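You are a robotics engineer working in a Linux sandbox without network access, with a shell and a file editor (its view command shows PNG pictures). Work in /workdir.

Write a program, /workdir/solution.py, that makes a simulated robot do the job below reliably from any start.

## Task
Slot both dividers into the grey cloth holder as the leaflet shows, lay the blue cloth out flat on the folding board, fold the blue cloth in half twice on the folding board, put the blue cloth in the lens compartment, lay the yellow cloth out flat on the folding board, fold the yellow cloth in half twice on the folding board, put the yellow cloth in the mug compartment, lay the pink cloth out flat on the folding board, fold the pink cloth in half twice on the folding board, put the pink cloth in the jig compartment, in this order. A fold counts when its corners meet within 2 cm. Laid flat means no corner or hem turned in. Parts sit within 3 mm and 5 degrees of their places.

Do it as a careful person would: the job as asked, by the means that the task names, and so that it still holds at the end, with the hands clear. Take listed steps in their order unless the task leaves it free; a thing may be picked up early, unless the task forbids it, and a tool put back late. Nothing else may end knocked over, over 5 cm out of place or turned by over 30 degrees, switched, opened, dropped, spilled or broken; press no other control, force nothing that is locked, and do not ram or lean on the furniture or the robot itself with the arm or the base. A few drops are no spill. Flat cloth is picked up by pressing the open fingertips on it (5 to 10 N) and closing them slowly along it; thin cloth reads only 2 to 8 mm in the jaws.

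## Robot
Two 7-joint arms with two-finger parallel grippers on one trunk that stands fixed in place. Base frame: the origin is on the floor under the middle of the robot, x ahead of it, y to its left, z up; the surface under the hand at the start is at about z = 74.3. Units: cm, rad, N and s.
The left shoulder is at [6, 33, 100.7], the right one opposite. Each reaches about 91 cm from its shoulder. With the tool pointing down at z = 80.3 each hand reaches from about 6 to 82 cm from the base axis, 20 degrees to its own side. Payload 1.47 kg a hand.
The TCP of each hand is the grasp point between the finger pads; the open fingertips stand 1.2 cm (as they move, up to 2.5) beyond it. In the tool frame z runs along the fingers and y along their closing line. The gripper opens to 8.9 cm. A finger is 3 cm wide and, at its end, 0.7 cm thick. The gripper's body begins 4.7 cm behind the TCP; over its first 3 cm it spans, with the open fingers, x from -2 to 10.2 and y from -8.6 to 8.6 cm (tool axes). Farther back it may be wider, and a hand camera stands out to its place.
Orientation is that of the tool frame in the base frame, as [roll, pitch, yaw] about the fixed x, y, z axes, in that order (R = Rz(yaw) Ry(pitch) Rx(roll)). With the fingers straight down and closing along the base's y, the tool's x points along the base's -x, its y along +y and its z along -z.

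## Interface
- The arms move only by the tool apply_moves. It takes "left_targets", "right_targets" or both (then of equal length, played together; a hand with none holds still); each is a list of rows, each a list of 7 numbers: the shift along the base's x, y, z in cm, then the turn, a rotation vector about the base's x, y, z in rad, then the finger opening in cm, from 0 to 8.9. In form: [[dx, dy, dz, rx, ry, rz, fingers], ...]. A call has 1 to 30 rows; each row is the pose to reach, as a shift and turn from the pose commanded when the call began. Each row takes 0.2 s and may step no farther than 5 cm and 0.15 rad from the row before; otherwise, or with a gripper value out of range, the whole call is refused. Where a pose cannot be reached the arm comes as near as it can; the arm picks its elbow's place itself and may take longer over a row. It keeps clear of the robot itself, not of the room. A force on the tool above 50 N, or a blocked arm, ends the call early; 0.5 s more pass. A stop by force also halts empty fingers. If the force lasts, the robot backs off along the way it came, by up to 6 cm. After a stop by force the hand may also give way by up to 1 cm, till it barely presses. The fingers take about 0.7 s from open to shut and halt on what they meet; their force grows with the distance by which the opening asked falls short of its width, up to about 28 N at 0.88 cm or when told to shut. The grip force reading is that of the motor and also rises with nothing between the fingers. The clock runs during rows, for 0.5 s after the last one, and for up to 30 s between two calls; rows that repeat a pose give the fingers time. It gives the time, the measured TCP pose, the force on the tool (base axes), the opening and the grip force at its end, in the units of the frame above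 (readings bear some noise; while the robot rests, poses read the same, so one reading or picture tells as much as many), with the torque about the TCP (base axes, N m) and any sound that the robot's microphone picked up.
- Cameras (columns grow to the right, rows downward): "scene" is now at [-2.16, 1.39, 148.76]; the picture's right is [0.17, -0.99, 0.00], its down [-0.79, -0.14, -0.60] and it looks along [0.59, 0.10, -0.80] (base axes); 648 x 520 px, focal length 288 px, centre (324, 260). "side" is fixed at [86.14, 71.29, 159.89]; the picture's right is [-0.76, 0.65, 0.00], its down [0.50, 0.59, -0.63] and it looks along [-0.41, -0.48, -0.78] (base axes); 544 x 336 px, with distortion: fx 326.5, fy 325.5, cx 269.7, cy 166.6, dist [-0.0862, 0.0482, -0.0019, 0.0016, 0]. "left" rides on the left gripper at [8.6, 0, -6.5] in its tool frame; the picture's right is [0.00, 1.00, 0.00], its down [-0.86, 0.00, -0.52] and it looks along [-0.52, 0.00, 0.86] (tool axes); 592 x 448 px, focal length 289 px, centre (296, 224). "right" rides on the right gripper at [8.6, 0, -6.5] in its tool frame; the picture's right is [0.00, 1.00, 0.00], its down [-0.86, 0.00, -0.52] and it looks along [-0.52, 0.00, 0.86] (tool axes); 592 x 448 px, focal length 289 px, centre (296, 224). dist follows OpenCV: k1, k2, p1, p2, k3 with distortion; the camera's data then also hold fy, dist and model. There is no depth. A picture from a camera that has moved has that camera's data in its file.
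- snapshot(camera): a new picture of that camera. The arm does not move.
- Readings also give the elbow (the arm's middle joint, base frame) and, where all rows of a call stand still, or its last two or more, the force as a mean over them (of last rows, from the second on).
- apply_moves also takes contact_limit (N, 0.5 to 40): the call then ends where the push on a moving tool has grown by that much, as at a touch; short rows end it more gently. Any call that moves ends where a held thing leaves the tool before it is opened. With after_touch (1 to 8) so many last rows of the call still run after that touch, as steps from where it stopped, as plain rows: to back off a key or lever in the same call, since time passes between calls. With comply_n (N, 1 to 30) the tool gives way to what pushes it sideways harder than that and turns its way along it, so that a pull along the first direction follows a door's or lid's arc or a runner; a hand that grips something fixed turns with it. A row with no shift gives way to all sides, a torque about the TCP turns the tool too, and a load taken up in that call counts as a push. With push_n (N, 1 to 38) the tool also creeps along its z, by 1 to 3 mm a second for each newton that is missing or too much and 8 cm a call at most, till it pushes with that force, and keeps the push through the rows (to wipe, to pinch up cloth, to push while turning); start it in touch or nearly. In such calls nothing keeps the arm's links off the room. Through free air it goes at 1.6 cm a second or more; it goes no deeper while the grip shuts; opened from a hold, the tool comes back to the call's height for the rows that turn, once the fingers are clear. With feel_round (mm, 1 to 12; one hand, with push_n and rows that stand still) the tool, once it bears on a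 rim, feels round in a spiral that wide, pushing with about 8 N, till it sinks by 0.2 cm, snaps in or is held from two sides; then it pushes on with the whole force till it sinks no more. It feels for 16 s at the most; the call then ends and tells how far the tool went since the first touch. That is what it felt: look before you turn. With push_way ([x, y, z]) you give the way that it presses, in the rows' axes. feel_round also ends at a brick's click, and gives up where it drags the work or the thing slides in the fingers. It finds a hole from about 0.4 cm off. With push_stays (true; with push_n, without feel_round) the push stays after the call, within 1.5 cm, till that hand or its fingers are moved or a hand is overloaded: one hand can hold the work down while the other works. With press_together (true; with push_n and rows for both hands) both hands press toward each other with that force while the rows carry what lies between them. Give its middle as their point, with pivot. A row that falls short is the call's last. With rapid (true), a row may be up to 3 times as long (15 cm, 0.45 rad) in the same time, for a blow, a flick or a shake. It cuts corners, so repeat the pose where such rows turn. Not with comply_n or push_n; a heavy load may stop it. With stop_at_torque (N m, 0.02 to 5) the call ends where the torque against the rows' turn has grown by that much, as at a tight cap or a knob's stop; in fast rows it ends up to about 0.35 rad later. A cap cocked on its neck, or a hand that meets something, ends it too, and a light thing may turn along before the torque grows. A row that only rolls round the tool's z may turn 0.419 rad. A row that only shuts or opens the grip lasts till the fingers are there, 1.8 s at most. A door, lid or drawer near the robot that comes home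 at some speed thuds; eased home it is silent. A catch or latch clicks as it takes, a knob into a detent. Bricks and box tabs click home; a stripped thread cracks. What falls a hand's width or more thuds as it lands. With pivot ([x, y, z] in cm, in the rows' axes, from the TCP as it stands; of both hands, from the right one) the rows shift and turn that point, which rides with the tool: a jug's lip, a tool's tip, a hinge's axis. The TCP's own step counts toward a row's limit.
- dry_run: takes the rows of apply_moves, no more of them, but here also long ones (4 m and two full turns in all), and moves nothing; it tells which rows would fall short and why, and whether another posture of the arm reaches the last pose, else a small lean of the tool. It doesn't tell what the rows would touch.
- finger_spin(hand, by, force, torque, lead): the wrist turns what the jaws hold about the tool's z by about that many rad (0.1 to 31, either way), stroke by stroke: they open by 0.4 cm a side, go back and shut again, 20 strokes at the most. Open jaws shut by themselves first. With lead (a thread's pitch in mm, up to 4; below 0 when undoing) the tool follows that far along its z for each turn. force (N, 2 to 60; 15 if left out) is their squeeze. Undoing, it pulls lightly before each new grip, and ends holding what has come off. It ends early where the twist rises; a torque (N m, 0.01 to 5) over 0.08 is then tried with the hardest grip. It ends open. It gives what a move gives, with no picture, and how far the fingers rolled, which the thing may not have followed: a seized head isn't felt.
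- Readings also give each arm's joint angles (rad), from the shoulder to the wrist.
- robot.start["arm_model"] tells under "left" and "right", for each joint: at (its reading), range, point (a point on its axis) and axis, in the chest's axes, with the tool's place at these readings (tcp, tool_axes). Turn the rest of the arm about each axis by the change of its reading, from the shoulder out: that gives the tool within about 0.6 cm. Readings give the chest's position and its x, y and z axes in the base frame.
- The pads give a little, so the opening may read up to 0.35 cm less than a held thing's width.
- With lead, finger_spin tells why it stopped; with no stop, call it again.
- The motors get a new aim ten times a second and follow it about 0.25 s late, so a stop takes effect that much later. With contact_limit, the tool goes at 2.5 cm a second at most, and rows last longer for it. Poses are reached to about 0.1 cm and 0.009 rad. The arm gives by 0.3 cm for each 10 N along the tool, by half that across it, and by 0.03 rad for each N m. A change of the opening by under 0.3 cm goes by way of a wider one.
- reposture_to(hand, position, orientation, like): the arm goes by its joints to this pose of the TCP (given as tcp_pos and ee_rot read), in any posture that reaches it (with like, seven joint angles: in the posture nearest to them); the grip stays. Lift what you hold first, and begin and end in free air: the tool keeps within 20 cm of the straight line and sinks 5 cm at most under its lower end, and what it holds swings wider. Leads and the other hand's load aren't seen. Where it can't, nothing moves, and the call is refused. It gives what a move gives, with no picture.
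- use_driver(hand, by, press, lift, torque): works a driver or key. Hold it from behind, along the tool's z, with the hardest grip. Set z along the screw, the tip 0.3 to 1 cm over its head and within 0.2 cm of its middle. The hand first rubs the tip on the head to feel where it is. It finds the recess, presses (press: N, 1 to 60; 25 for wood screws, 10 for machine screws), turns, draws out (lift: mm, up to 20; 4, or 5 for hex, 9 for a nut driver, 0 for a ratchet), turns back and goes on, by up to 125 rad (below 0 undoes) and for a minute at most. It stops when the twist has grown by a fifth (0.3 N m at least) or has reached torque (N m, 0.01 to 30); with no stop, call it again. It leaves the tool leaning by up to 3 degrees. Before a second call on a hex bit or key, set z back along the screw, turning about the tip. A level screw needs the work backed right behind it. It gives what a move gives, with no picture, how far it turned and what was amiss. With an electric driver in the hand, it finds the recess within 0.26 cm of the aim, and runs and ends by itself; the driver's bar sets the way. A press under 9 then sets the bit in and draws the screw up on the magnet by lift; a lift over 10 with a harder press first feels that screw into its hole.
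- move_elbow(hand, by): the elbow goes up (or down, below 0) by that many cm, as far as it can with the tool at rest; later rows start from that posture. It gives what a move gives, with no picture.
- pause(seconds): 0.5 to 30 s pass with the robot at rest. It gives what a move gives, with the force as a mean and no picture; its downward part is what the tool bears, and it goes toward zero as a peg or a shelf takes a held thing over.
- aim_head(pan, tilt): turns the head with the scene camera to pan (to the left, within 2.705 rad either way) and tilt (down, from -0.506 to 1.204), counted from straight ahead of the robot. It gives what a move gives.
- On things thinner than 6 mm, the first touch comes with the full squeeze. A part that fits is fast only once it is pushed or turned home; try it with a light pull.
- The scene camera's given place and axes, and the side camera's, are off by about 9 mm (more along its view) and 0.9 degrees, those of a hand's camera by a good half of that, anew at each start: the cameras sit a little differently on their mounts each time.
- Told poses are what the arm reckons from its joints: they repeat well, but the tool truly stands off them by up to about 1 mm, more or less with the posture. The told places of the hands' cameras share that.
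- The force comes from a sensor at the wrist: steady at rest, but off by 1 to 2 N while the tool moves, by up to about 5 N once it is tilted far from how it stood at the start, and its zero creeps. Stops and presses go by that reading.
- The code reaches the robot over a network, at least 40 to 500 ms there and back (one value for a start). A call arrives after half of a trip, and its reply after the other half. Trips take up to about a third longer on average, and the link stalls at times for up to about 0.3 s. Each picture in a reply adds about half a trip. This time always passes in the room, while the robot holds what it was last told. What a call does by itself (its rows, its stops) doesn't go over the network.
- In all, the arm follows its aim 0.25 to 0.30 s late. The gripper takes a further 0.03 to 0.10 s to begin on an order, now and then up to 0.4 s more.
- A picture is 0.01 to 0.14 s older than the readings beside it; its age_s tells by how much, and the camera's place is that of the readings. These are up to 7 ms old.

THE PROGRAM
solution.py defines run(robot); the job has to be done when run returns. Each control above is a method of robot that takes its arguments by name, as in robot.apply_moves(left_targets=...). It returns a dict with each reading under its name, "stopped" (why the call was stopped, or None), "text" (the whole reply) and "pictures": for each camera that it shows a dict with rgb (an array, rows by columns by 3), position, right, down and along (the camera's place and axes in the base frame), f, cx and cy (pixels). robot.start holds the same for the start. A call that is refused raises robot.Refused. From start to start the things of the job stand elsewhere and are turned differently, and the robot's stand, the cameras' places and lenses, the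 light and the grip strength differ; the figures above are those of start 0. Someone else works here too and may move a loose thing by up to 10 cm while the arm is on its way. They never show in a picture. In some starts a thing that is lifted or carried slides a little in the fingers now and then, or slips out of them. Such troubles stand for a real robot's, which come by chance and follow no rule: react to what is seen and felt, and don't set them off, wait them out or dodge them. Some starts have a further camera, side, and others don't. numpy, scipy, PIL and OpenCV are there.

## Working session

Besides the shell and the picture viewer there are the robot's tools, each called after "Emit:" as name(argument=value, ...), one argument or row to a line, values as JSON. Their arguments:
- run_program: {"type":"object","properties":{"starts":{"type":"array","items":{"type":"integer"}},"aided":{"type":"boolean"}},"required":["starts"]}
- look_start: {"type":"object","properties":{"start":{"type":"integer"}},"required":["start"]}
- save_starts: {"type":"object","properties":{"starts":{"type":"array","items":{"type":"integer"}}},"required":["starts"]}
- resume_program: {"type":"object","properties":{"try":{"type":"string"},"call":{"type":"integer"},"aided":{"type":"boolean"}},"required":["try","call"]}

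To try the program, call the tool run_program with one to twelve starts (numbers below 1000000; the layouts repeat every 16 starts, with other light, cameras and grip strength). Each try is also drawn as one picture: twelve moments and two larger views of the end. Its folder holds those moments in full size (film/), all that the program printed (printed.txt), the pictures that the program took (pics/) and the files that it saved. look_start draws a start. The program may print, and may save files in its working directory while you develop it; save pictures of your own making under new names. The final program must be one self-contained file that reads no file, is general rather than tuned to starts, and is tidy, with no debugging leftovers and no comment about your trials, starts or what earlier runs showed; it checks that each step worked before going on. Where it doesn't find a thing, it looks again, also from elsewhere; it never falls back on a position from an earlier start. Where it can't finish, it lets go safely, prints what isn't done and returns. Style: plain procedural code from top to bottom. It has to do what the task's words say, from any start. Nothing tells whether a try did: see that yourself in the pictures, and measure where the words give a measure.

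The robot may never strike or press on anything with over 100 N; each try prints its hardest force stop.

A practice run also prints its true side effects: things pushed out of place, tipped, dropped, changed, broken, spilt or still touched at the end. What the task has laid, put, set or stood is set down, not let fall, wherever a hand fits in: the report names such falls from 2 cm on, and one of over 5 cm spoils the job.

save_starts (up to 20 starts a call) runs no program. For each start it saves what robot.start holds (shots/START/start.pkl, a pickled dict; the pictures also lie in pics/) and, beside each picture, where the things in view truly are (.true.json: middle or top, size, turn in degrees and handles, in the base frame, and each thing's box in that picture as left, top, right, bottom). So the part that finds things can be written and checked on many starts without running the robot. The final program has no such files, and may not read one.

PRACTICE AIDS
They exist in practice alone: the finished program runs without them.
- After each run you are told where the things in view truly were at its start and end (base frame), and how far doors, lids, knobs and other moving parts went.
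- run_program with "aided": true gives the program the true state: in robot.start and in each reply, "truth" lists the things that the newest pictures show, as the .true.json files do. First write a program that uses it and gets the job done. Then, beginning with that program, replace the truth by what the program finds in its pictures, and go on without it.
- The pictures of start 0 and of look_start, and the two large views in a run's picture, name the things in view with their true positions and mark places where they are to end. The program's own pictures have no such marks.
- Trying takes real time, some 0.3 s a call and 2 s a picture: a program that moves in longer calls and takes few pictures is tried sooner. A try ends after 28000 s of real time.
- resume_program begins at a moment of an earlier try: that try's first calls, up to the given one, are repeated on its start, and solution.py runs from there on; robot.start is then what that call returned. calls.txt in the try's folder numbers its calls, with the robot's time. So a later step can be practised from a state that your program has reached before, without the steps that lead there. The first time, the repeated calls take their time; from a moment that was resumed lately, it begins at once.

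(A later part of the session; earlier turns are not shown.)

View /workdir/view/b.png

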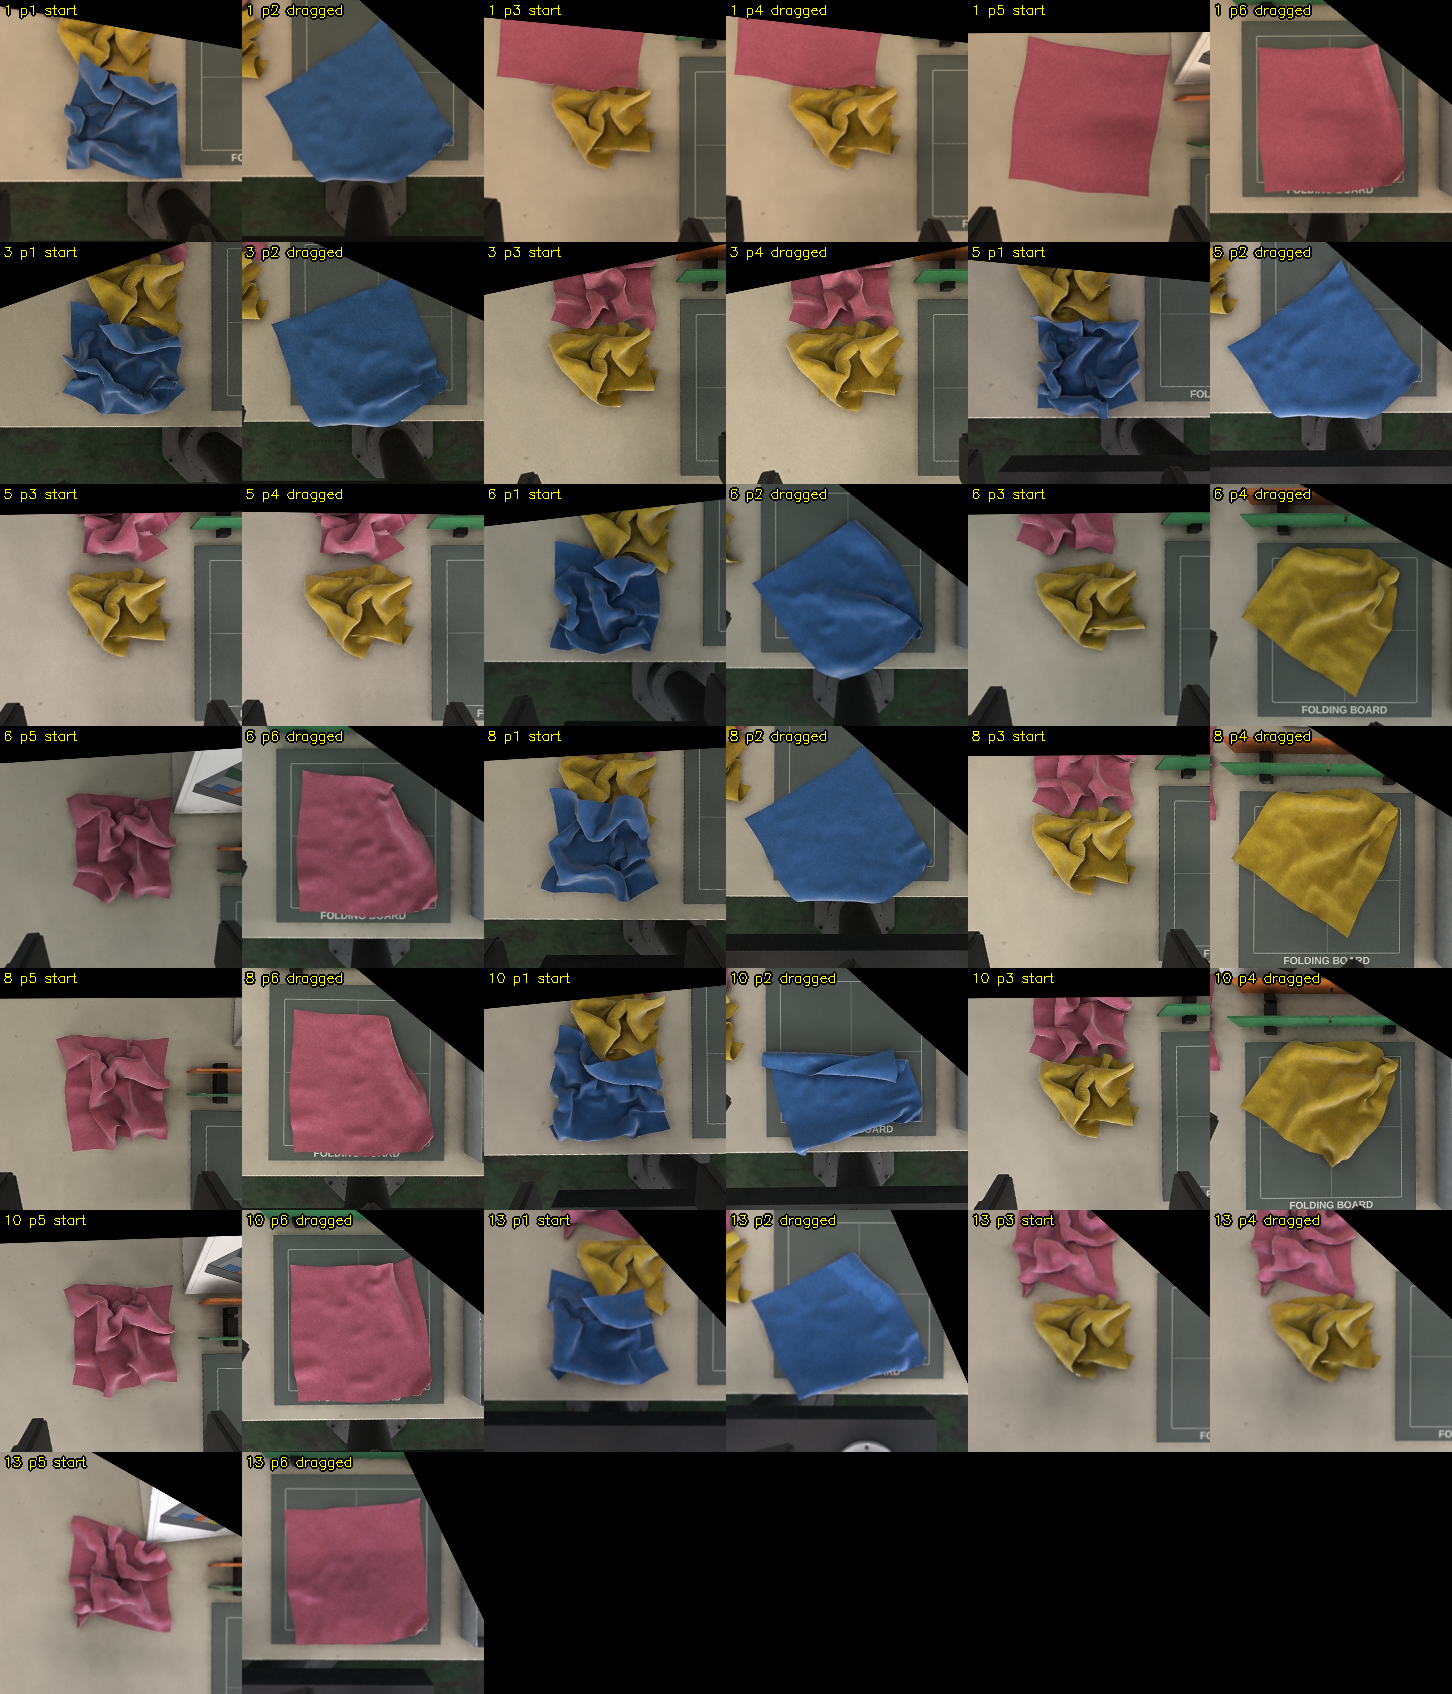

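View /workdir/view/a.png

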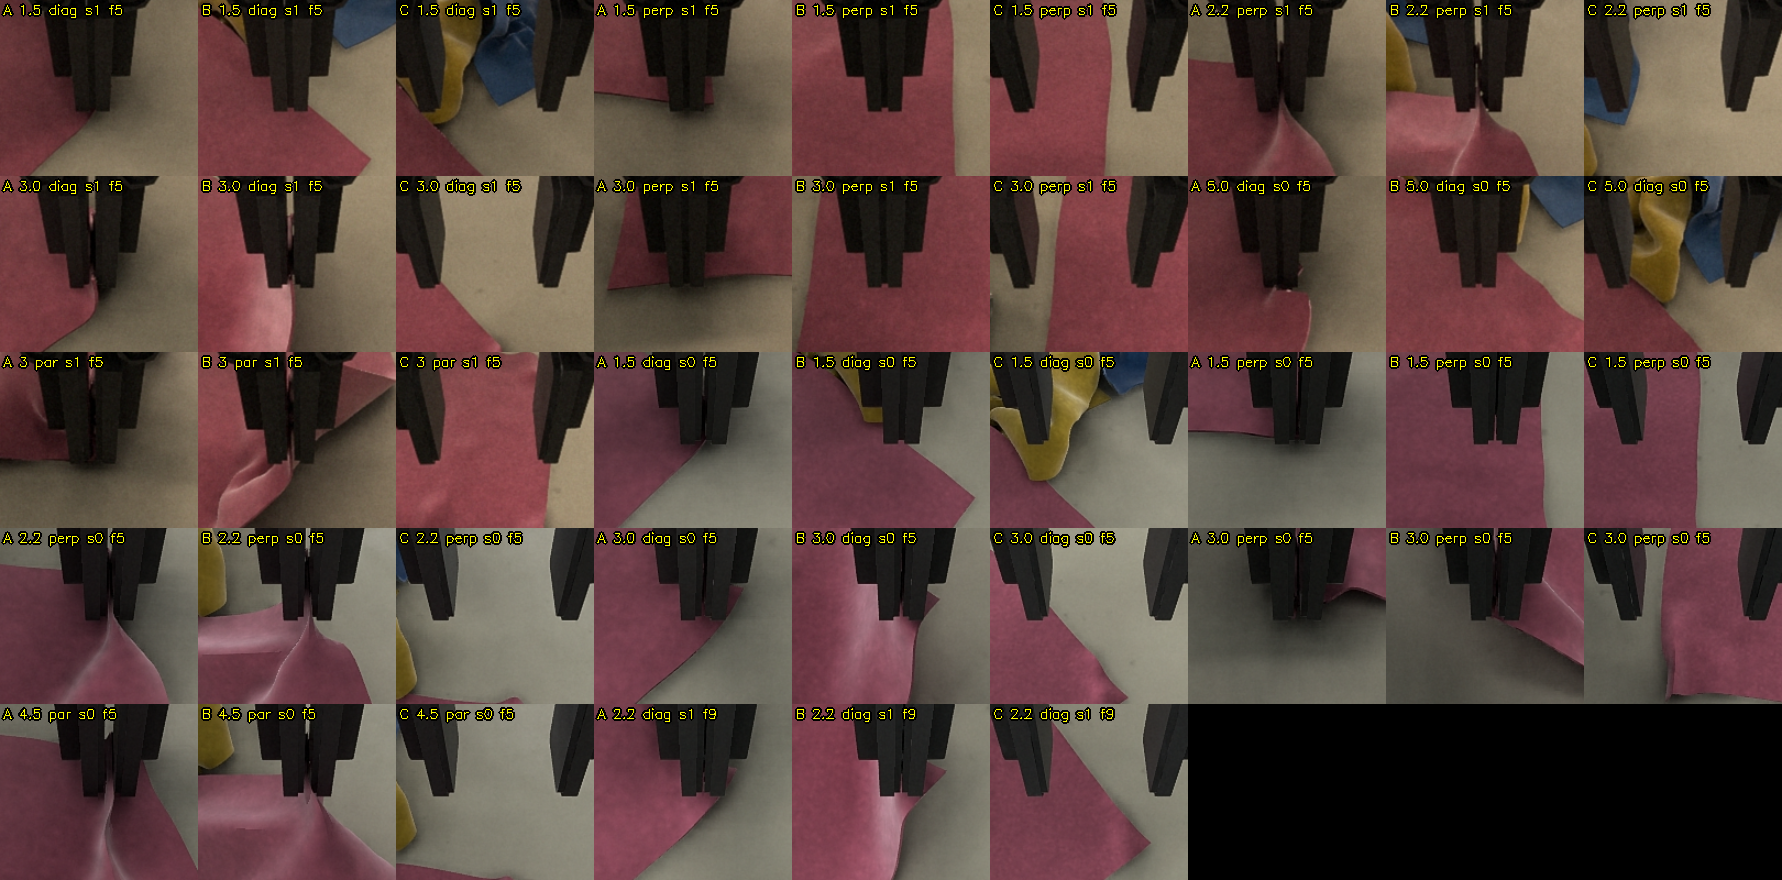

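```bash
cd /workdir && wc -l src/*.py exp/*.py && cat src/00_head.py src/10_motion.py
```

```text
   99 src/00_head.py
  125 src/10_motion.py
   89 src/20_camera.py
  204 src/30_survey.py
  204 src/40_dividers.py
   23 src/50_cloth.py
   88 exp/base.py
   62 exp/c1.py
   60 exp/dbg.py
   23 exp/e1.py
   25 exp/e2.py
   46 exp/e3.py
   22 exp/e4.py
   30 exp/e5.py
   10 exp/e6.py
    4 exp/e7.py
   47 exp/e8.py
 1161 total
"""Slot two dividers into the cloth holder, then lay out, fold and stow three cloths.

A hand pose is the vector (x, y, z, yaw, lean x, lean y, opening): the place of the shut
fingertips, the direction in which the hand camera stands out, the angle by which the
fingers point away from straight down, and the finger opening. Units are cm, rad and N.
"""
import contextlib
import itertools

import cv2
import numpy as np
from scipy.ndimage import gaussian_filter1d, map_coordinates
from scipy.optimize import least_squares
from scipy.spatial.transform import Rotation

# The robot.
HANDS = ("left", "right")
SIDE = {"left": 1, "right": -1}
OTHER = {"left": "right", "right": "left"}
TIP = 2.45              # shut fingertips beyond the TCP
WIDE = 8.9              # full finger opening
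HAND_LENGTH = 27.15     # fingertips to wrist, along the tool
WRIST_OFFSET = 7.6      # tool axis to wrist
ARM_LENGTH = 64.9       # shoulder to wrist, stretched
CAMERA_AT = np.array([8.6, 0.0, -6.5 - TIP])    # from the fingertips, in tool axes

# The things.
WORK_LEVEL = 74.3       # rough height of the work surface, till it has been touched
BOARD = 32.0
BOARD_THICK = 0.3
CLOTH = 26.0
GRID = 13.23            # spacing of the white lines on the folding board
HOLDER_FLOOR = 0.1      # above the top of the board
DIVIDER_LENGTH = 33.8
DIVIDER_THICK = 0.4
DIVIDER_HEIGHT = 4.5
DIP = 0.11              # tilt at which a divider's first end goes into its slot
SLOTS = {"green": np.pi / 2, "orange": 0.0}     # in the leaflet's order, as yaw in the holder
LABELS = {"blue": (-8.6, 8.6, 0), "yellow": (-8.6, -8.6, 0), "pink": (8.6, 8.6, 0)}
HUES = {"blue": (214, 22), "yellow": (46, 15), "pink": (350, 22), "green": (137, 28), "orange": (21, 10)}


class Unfinished(Exception):
    """A step of the job could not be completed."""


# ---------------------------------------------------------------- geometry

def unit(v):
    return np.asarray(v, float) / max(np.linalg.norm(v), 1e-9)


def heading(angle):
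    return np.array([np.cos(angle), np.sin(angle)])


def bearing(v):
    return np.arctan2(v[1], v[0])


def wrapped(angle, near=0.0, period=2 * np.pi):
    return near + (angle - near + period / 2) % period - period / 2


def from_frame(frame, points):
    """Base coordinates of points given in a level frame (x, y, z, yaw)."""
    return Rotation.from_euler("z", frame[3]).apply(np.array(points, float)) + frame[:3]


def into_frame(frame, points):
    return Rotation.from_euler("z", -frame[3]).apply(np.array(points, float) - frame[:3])


def pose(xy, z, yaw, lean=(0.0, 0.0), opening=0.0):
    return np.array([xy[0], xy[1], z, yaw, lean[0], lean[1], opening], float)


def changed(q, xy=None, z=None, yaw=None, lean=None, opening=None, by=None):
    q = np.array(q, float)
    for where, value in ((slice(0, 2), xy), (2, z), (3, yaw), (slice(4, 6), lean), (6, opening)):
        if value is not None:
            q[where] = value
    if by is not None:
        q[:len(by)] += by
    return q


def tool_axes(q):
    turn = Rotation.from_rotvec([q[5], -q[4], 0]) * Rotation.from_euler("z", q[3])
    return turn.as_matrix() * [1, -1, -1]


def pose_of(tip, axes, near_yaw, opening):
    down = axes[:, 2]
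    lean = unit(down[:2]) * np.arctan2(np.hypot(*down[:2]), -down[2])
    out = Rotation.from_rotvec([-lean[1], lean[0], 0]).apply(axes[:, 0].copy())
    return pose(tip, tip[2], wrapped(bearing(out), near_yaw), lean, opening)


# ---------------------------------------------------------------- moving

def connect(robot):
    """The record of all that is known of the robot and the things."""
    start = robot.start
    job = {"robot": robot, "pose": {}, "aim": {}, "shoulder": {}, "mount": {}}
    job["opening"] = {h: min(start[h + "_opening"], WIDE) for h in HANDS}
    for hand in HANDS:
        joint = np.array(start["arm_model"][hand]["point"][0])
        job["shoulder"][hand] = start["chest position"] + joint @ np.array(start["chest axes"])
    take_readings(job, start)
    return job


def take_readings(job, reply):
    job["reply"] = reply
    for hand in HANDS:
        axes = Rotation.from_euler("xyz", reply[hand + "_ee_rot"]).as_matrix()
        tip = reply[hand + "_tcp_pos"] + TIP * axes[:, 2]
        near = azimuth(job, hand, tip) + SIDE[hand] * reply[hand + "_joint angles"][6]
        job["pose"][hand] = pose_of(tip, axes, near, job["opening"][hand])
    return reply


def azimuth(job, hand, point):
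    """Direction from the shoulder to a point: the yaw at which the wrist is in mid range."""
    return bearing(np.asarray(point)[:2] - job["shoulder"][hand][:2])


def stretch(job, hand, q):
    """Distance from the shoulder to the wrist at a pose."""
    down = tool_axes(q)[:, 2]
    span = q[:3] - HAND_LENGTH * down - job["shoulder"][hand]
    along = span @ down
    return np.hypot(along, np.linalg.norm(span - along * down) - WRIST_OFFSET)


def within_reach(job, hand, q):
    """The pose, leaning no more than the arm needs to get there."""
    q = np.array(q, float)
    for _ in range(25):
        if stretch(job, hand, q) < ARM_LENGTH - 2.5:
            break
        q[4:6] += 0.03 * heading(azimuth(job, hand, q))
    return q


def fell_short(reply):
    return bool(reply["stopped"]) or "out of reach" in reply["text"]


def send(job, rows, **options):
    for hand in rows:
        job["opening"][hand] = rows[hand][-1][6]
        job["aim"].pop(hand, None)
    targets = {h + "_targets": np.array(rows[h], float).tolist() for h in rows}
    return take_readings(job, job["robot"].apply_moves(**targets, **options))


def row_between(start, end):
    first, last = tool_axes(start), tool_axes(end)
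    shift = end[:3] - start[:3] - TIP * (last - first)[:, 2]
    return [*shift, *Rotation.from_matrix(last @ first.T).as_rotvec(), np.clip(end[6], 0, WIDE)]


def commanded(job, hand):
    """The pose that the hand was last told to take, as far as that is known."""
    return job["aim"].get(hand, job["pose"][hand])


def move(job, ways, step=4.3, turn=0.13, hold=0, **options):
    """Take each hand through its poses, in time with the other. True if it got to the end."""
    ways = {h: np.vstack([commanded(job, h), way]) for h, way in ways.items()}
    legs = np.diff(np.array(list(ways.values())), axis=1)
    counts = np.maximum(np.linalg.norm(legs[..., :3], axis=2) / step,
                        np.linalg.norm(legs[..., 3:6], axis=2) / turn).max(axis=0)
    times = [i + k / n for i, n in enumerate(counts.astype(int) + 1) for k in range(1, n + 1)]
    times += times[-1:] * hold
    for part in np.array_split(times, (len(times) + 29) // 30):
        poses = {h: np.transpose([np.interp(part, range(len(way)), c) for c in way.T]) for h, way in ways.items()}
        rows = {h: [row_between(commanded(job, h), q) for q in poses[h]] for h in ways}
        if fell_short(send(job, rows, **options)):
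            return False
        for hand in ways:
            lag = job["pose"][hand] - poses[hand][-1]
            if np.abs(lag[:3]).max() < 0.25 and np.abs(lag[3:6]).max() < 0.025:
                job["aim"][hand] = poses[hand][-1] + 0.4 * lag
    return True


def set_fingers(job, hands, opening, rows=1, **options):
    """Open or shut the fingers evenly over some rows, with the arms at rest."""
    steps = {h: np.linspace(job["opening"][h], opening, rows + 1)[1:] for h in hands}
    return send(job, {h: [[0] * 6 + [w] for w in steps[h]] for h in hands}, **options)


def force_on(job, hand):
    return np.array(job["reply"][hand + "_wrist_force"])


def touch_down(job, hand, lowest, force=3.0, step=0.25):
    """Lower the hand till it meets something. The fingertips' height then, or None."""
    if move(job, {hand: changed(commanded(job, hand), z=lowest)}, step=step, contact_limit=force):
        return None
    return job["pose"][hand][2]


def rise(job, hands, z, **options):
    move(job, {h: changed(commanded(job, h), z=max(z, job["pose"][h][2])) for h in hands}, **options)


def untwist(job, hand):
    """Bring an arm that has wound itself up back to its plain posture, with the hand where it is."""
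    joints = job["reply"][hand + "_joint angles"]
    if abs(joints[2]) > 1.2 or abs(joints[4]) > 1.2:
        q = job["pose"][hand]
        ahead = azimuth(job, hand, q)
        like = [ahead, 0, 0, joints[3], 0, abs(joints[5]), SIDE[hand] * (q[3] - ahead)]
        with contextlib.suppress(job["robot"].Refused):
            take_readings(job, job["robot"].reposture_to(
                hand=hand, position=job["reply"][hand + "_tcp_pos"], orientation=job["reply"][hand + "_ee_rot"],
                like=[float(angle) for angle in like]))
            job["aim"].pop(hand, None)
```

```bash
cd /workdir && cat src/20_camera.py src/30_survey.py
```

```text
# ---------------------------------------------------------------- seeing

def photo(job, camera):
    return dict(job["robot"].snapshot(camera=camera)["pictures"][camera], camera=camera)


def mounted(picture, mounts):
    """The picture with its camera's place and axes corrected for how it sits on its mount."""
    mount = mounts.get(picture["camera"], np.zeros(6))
    axes = np.column_stack([picture["right"], picture["down"], picture["along"]])
    return dict(picture, eye=picture["position"] + axes @ mount[:3],
                axes=axes @ Rotation.from_rotvec(mount[3:6]).as_matrix())


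def look(job, camera):
    return mounted(photo(job, camera), job["mount"])


def project(view, points):
    local = (np.asarray(points, float) - view["eye"]) @ view["axes"]
    return local[..., :2] / np.maximum(local[..., 2:], 1e-3) * view["f"] + [view["cx"], view["cy"]] - 0.5


def rays(view, pixels):
    flat = (np.asarray(pixels, float) + 0.5 - [view["cx"], view["cy"]]) / view["f"]
    return np.concatenate([flat, np.ones_like(flat[..., :1])], axis=-1) @ view["axes"].T


def on_level(view, pixels, z):
    way = rays(view, pixels)
    return view["eye"] + way * (z - view["eye"][2]) / way[..., 2:]


def in_picture(view, pixels, margin=2):
    size = np.array(view["rgb"].shape[1::-1])
    return np.all((pixels >= margin) & (pixels <= size - 1 - margin), axis=-1)


def level_grid(low, high, z, per_cm):
    """Points of a level rectangle, with x along the columns and y along the rows."""
    xs, ys = np.meshgrid(*(np.arange(a, b, 1 / per_cm) for a, b in zip(low, high)))
    return np.dstack([xs, ys, np.full_like(xs, z)])


def resample(view, image, points):
    """What an image of this view shows at a grid of points, and which of them it shows."""
    pixels = np.clip(project(view, points), -9, 9999).astype(np.float32)
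    return cv2.remap(image, pixels[..., 0], pixels[..., 1], cv2.INTER_LINEAR), in_picture(view, pixels)


def viewing_pose(job, hand, target, height, yaw, slant):
    """A pose whose camera looks down on the target past the open fingers, as steeply as it can."""
    target = np.asarray(target, float)[:3]
    outward = heading(azimuth(job, hand, target))
    for more in np.arange(0, 0.8, 0.04):
        q = pose((0, 0), 0, yaw, 0.33 * heading(yaw) + slant + more * outward, WIDE)
        axes = tool_axes(q)
        q[:3] = target - axes @ (height * np.array([-np.sin(0.33), 0, np.cos(0.33)]) + CAMERA_AT)
        if stretch(job, hand, q) < ARM_LENGTH - 3:
            break
    return q


def look_at(job, hand, target, height=34.0, yaw=None, slant=(0.0, 0.0)):
    ahead = azimuth(job, hand, target)
    yaw = ahead if yaw is None else wrapped(yaw, ahead)
    move(job, {hand: viewing_pose(job, hand, target, height, yaw, slant)}, hold=2)
    return look(job, hand)


def colourfulness(view, colour):
    """Per pixel, the saturation if the hue is that of the named colour, and else zero."""
    hue, spread = HUES[colour]
    hsv = cv2.cvtColor(cv2.GaussianBlur(view["rgb"].astype(np.float32), (0, 0), 0.7), cv2.COLOR_RGB2HSV)
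    near = np.abs(wrapped(hsv[..., 0], hue, 360) - hue) < spread
    return hsv[..., 1] * near * (hsv[..., 2] > 20)


def patches(mask, least):
    """Outlines of a mask's patches of at least so many pixels, the largest first."""
    found = cv2.findContours(mask.astype(np.uint8), cv2.RETR_EXTERNAL, cv2.CHAIN_APPROX_NONE)[0]
    return sorted((c[:, 0] for c in found if cv2.contourArea(c) >= least), key=cv2.contourArea, reverse=True)


def middle_of(outline):
    moments = cv2.moments(np.asarray(outline, np.float32))
    return np.array([moments["m10"], moments["m01"]]) / moments["m00"]


# ---------------------------------------------------------------- board and holder

def thin_lines(view):
    """Per pixel, how much brighter it is than a dark, grey ground close around it."""
    grey = cv2.GaussianBlur(view["rgb"].astype(np.float32).mean(axis=2), (0, 0), 0.7)
    ground = cv2.morphologyEx(grey, cv2.MORPH_OPEN, np.ones((7, 7)))
    return (grey - ground) / (ground + 10)


def find_board(view, z):
    """The folding board's frame, from its white grid, or None."""
    points = level_grid((5, -90), (100, 90), z, 4)
    lines, _ = resample(view, thin_lines(view), points)
    lines = cv2.GaussianBlur(np.minimum(lines, 0.12), (0, 0), 1.2)[::2, ::2]
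    patch = level_grid((-20, -20), (20.1, 20.1), 0, 2)
    best, frame = 0.7, None
    for yaw in np.radians(np.arange(-44, 46, 2)):
        local = np.abs(into_frame(np.array([0, 0, 0, yaw]), patch.reshape(-1, 3))[:, :2])
        off = np.minimum(local, np.abs(local - GRID)).min(axis=1)
        inside = local.max(axis=1) < GRID + 1
        pattern = np.exp(-(off / 0.6) ** 2) * inside
        pattern = (pattern - pattern[inside].mean()) * inside
        pattern = (pattern / pattern[pattern > 0].sum() / 0.04).reshape(patch.shape[:2])
        _, score, _, (i, j) = cv2.minMaxLoc(cv2.filter2D(lines, -1, pattern, borderType=cv2.BORDER_CONSTANT))
        if score > best:
            best, frame = score, np.append(points[2 * j, 2 * i], yaw)
    return frame


def board_crossings(view, frame):
    """The crossings of the board's white lines, as pairs of place on the board and pixel."""
    lines = thin_lines(view)
    across = np.arange(-0.9, 0.91, 0.03)
    along = np.concatenate([np.arange(-11.5, -1, 0.1), np.arange(1.1, 11.55, 0.1)])
    fitted = {}
    for axis, place in itertools.product((0, 1), (-GRID, 0, GRID)):
        local = np.zeros((len(along), len(across), 3))
        local[..., axis], local[..., 1 - axis] = np.meshgrid(place + across, along)
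        strip, seen = resample(view, lines, from_frame(frame, local.reshape(-1, 3)).reshape(local.shape))
        strip = gaussian_filter1d(strip.reshape(-1, 7, len(across)).mean(axis=1), 2, axis=1)
        good = seen.reshape(len(strip), -1).all(axis=1) & (strip.max(axis=1) - np.median(strip, axis=1) > 0.06)
        weight = np.maximum(strip - 0.6 * strip.max(axis=1, keepdims=True), 0) + 1e-9
        found, at = weight @ across / weight.sum(axis=1), along.reshape(-1, 7).mean(axis=1)
        for slack in (0.4, 0.15, 0.06, 0.06):
            if good.sum() < 17:
                break
            line = np.polyfit(at[good], found[good], 1)
            good &= np.abs(np.polyval(line, at) - found) < slack
        else:
            fitted[axis, place] = line + [0, place]
    pairs = []
    for x, y in itertools.product((-GRID, 0, GRID), repeat=2):
        if (0, x) in fitted and (1, y) in fitted:
            (a, b), (c, d) = fitted[0, x], fitted[1, y]
            crossing = np.append(np.linalg.solve([[1, -a], [-c, 1]], [b, d]), 0)
            pairs.append(((x, y, 0), project(view, from_frame(frame, crossing))))
    return pairs


def find_labels(view, z):
    """The middles of the coloured labels on the holder's floor that this view shows whole."""
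    found = {}
    for colour in LABELS:
        for outline in patches(colourfulness(view, colour) > (0.42 if colour == "yellow" else 0.3), 60):
            if not in_picture(view, outline).all():
                continue
            hull = cv2.convexHull(on_level(view, outline, z)[:, :2].astype(np.float32))
            short, long = sorted(cv2.minAreaRect(hull)[1])
            if abs(short - 4) < 0.9 and abs(long - 10) < 1 and cv2.contourArea(hull) > 0.85 * short * long:
                found[colour] = np.append(middle_of(hull), z)
    return found


def holder_frame(labels):
    """The holder's frame from two or three of its labels, or None if they do not fit it."""
    if len(labels) < 2:
        return None
    seen = np.array(list(labels.values()))
    own = np.array([LABELS[colour] for colour in labels])
    a, b = (own - own.mean(axis=0)) @ [1, 1j, 0], (seen - seen.mean(axis=0)) @ [1, 1j, 0]
    frame = np.array([0, 0, 0, np.angle(np.vdot(a, b))])
    frame[:3] = (seen - from_frame(frame, own)).mean(axis=0)
    return frame if np.abs(seen - from_frame(frame, own)).max() < 1.0 else None


def calibrate(job, sightings):
    """Fit both hand cameras' mounts and the frames of board and holder to all sightings."""
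    def unpack(x):
        mounts = {"left": x[:6], "right": x[6:12]}
        return mounts, {"board": np.insert(x[12:15], 2, job["board"][2]), "holder": x[15:19]}

    def misfit(x):
        mounts, frames = unpack(x)
        errors = [x[:12] / np.tile([0.6, 0.6, 0.6, 0.012, 0.012, 0.012], 2) * 1.5]
        for picture, thing, pairs in sightings:
            own, pixels = map(np.array, zip(*pairs))
            errors.append((project(mounted(picture, mounts), from_frame(frames[thing], own)) - pixels).ravel())
        return np.concatenate(errors)

    first = np.concatenate([np.zeros(12), job["board"][[0, 1, 3]], job["holder"]])
    fit = least_squares(misfit, first, loss="soft_l1", x_scale="jac")
    job["mount"], frames = unpack(fit.x)
    job.update(frames)
    return np.median(np.abs(fit.fun[12:]))


def parked(job, hand):
    """A pose that leaves the board to the other hand and in view of the head."""
    place = from_frame(job["board"], [-3, 36 * SIDE[hand], 30])
    return pose(place, place[2], azimuth(job, hand, place), opening=WIDE)


def park(job, hands=HANDS):
    ways = {h: parked(job, h) for h in hands}
    ways = {h: q for h, q in ways.items() if np.linalg.norm((q - job["pose"][h])[:3]) > 2}
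    if ways:
        move(job, ways)
    for hand in hands:
        untwist(job, hand)


def head_search(job, finder):
    """What the finder makes of the head's picture, turning the head if need be, or None."""
    found = finder(look(job, "scene"))
    if found is None:
        first = job["reply"]["head pan, tilt"]
        for pan in (0.45, -0.45, 0.9, -0.9):
            job["robot"].aim_head(pan=first[0] + pan, tilt=first[1])
            found = finder(look(job, "scene"))
            if found is not None:
                break
        job["robot"].aim_head(pan=first[0], tilt=first[1])
    return found


def hand_search(job, finder, places):
    """What the finder makes of a close look at one of these places, or None."""
    for place in places:
        hand = min(HANDS, key=lambda h: np.linalg.norm(parked(job, h)[:3] - place))
        park(job, [OTHER[hand]])
        found = finder(look_at(job, hand, place, 46))
        if found is not None:
            return found
    return None


def locate_board(job):
    def finder(view):
        return find_board(view, WORK_LEVEL)

    for _ in range(3):
        job["board"] = head_search(job, finder)
        if job["board"] is not None:
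            return
        move(job, {h: changed(job["pose"][h], by=(0, 15 * SIDE[h], 0)) for h in HANDS})
    raise Unfinished("the folding board is not to be seen")


def locate_holder(job):
    def finder(view):
        return holder_frame(find_labels(view, job["board"][2]))

    job["holder"] = head_search(job, finder)
    if job["holder"] is None:
        job["holder"] = hand_search(job, finder, from_frame(job["board"], [[0, y, 0] for y in (-35, -50, 35)]))
    if job["holder"] is None:
        raise Unfinished("the cloth holder is not to be seen")


def views_round(job, hand, frame, height):
    """Looks at a place from both sides with the hand turned alike, and from above with it turned."""
    ahead = azimuth(job, hand, frame)
    for swing, aside in ((-1.3, 0), (0, -12), (0, 12), (1.3, 0)):
        target = frame[:3] + np.append(aside * heading(ahead + np.pi / 2), 0)
        yield look_at(job, hand, target, height, ahead + swing, -0.1 * heading(ahead + swing))


def survey(job):
    """Find board and holder, feel the board's height and calibrate the hand cameras on them."""
    locate_board(job)
    park(job)
    locate_holder(job)
    sightings = []
    job["level"] = {}
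    for hand in HANDS:
        park(job, [OTHER[hand]])
        for view in views_round(job, hand, job["board"], 38):
            seen = find_board(view, job["board"][2])
            if seen is not None and np.linalg.norm(seen - job["board"]) < 7:
                job["board"] = seen
                sightings.append((view, "board", board_crossings(view, seen)))
        move(job, {hand: within_reach(job, hand, pose(job["board"], job["board"][2] + 3, job["pose"][hand][3] - 0.7))})
        touch_down(job, hand, job["board"][2] - 3, step=0.45)
        job["level"][hand] = job["pose"][hand][2]
        rise(job, [hand], job["level"][hand] + 15)
    for view in views_round(job, "right", job["holder"], 30):
        labels = find_labels(view, job["holder"][2])
        sightings.append((view, "holder", [(LABELS[c], project(view, labels[c])) for c in labels]))
    job["board"][2] = np.mean(list(job["level"].values()))
    job["table"] = job["board"][2] - BOARD_THICK
    if calibrate(job, [s for s in sightings if s[2]]) > 2:
        raise Unfinished("the views of board and holder do not agree")
```

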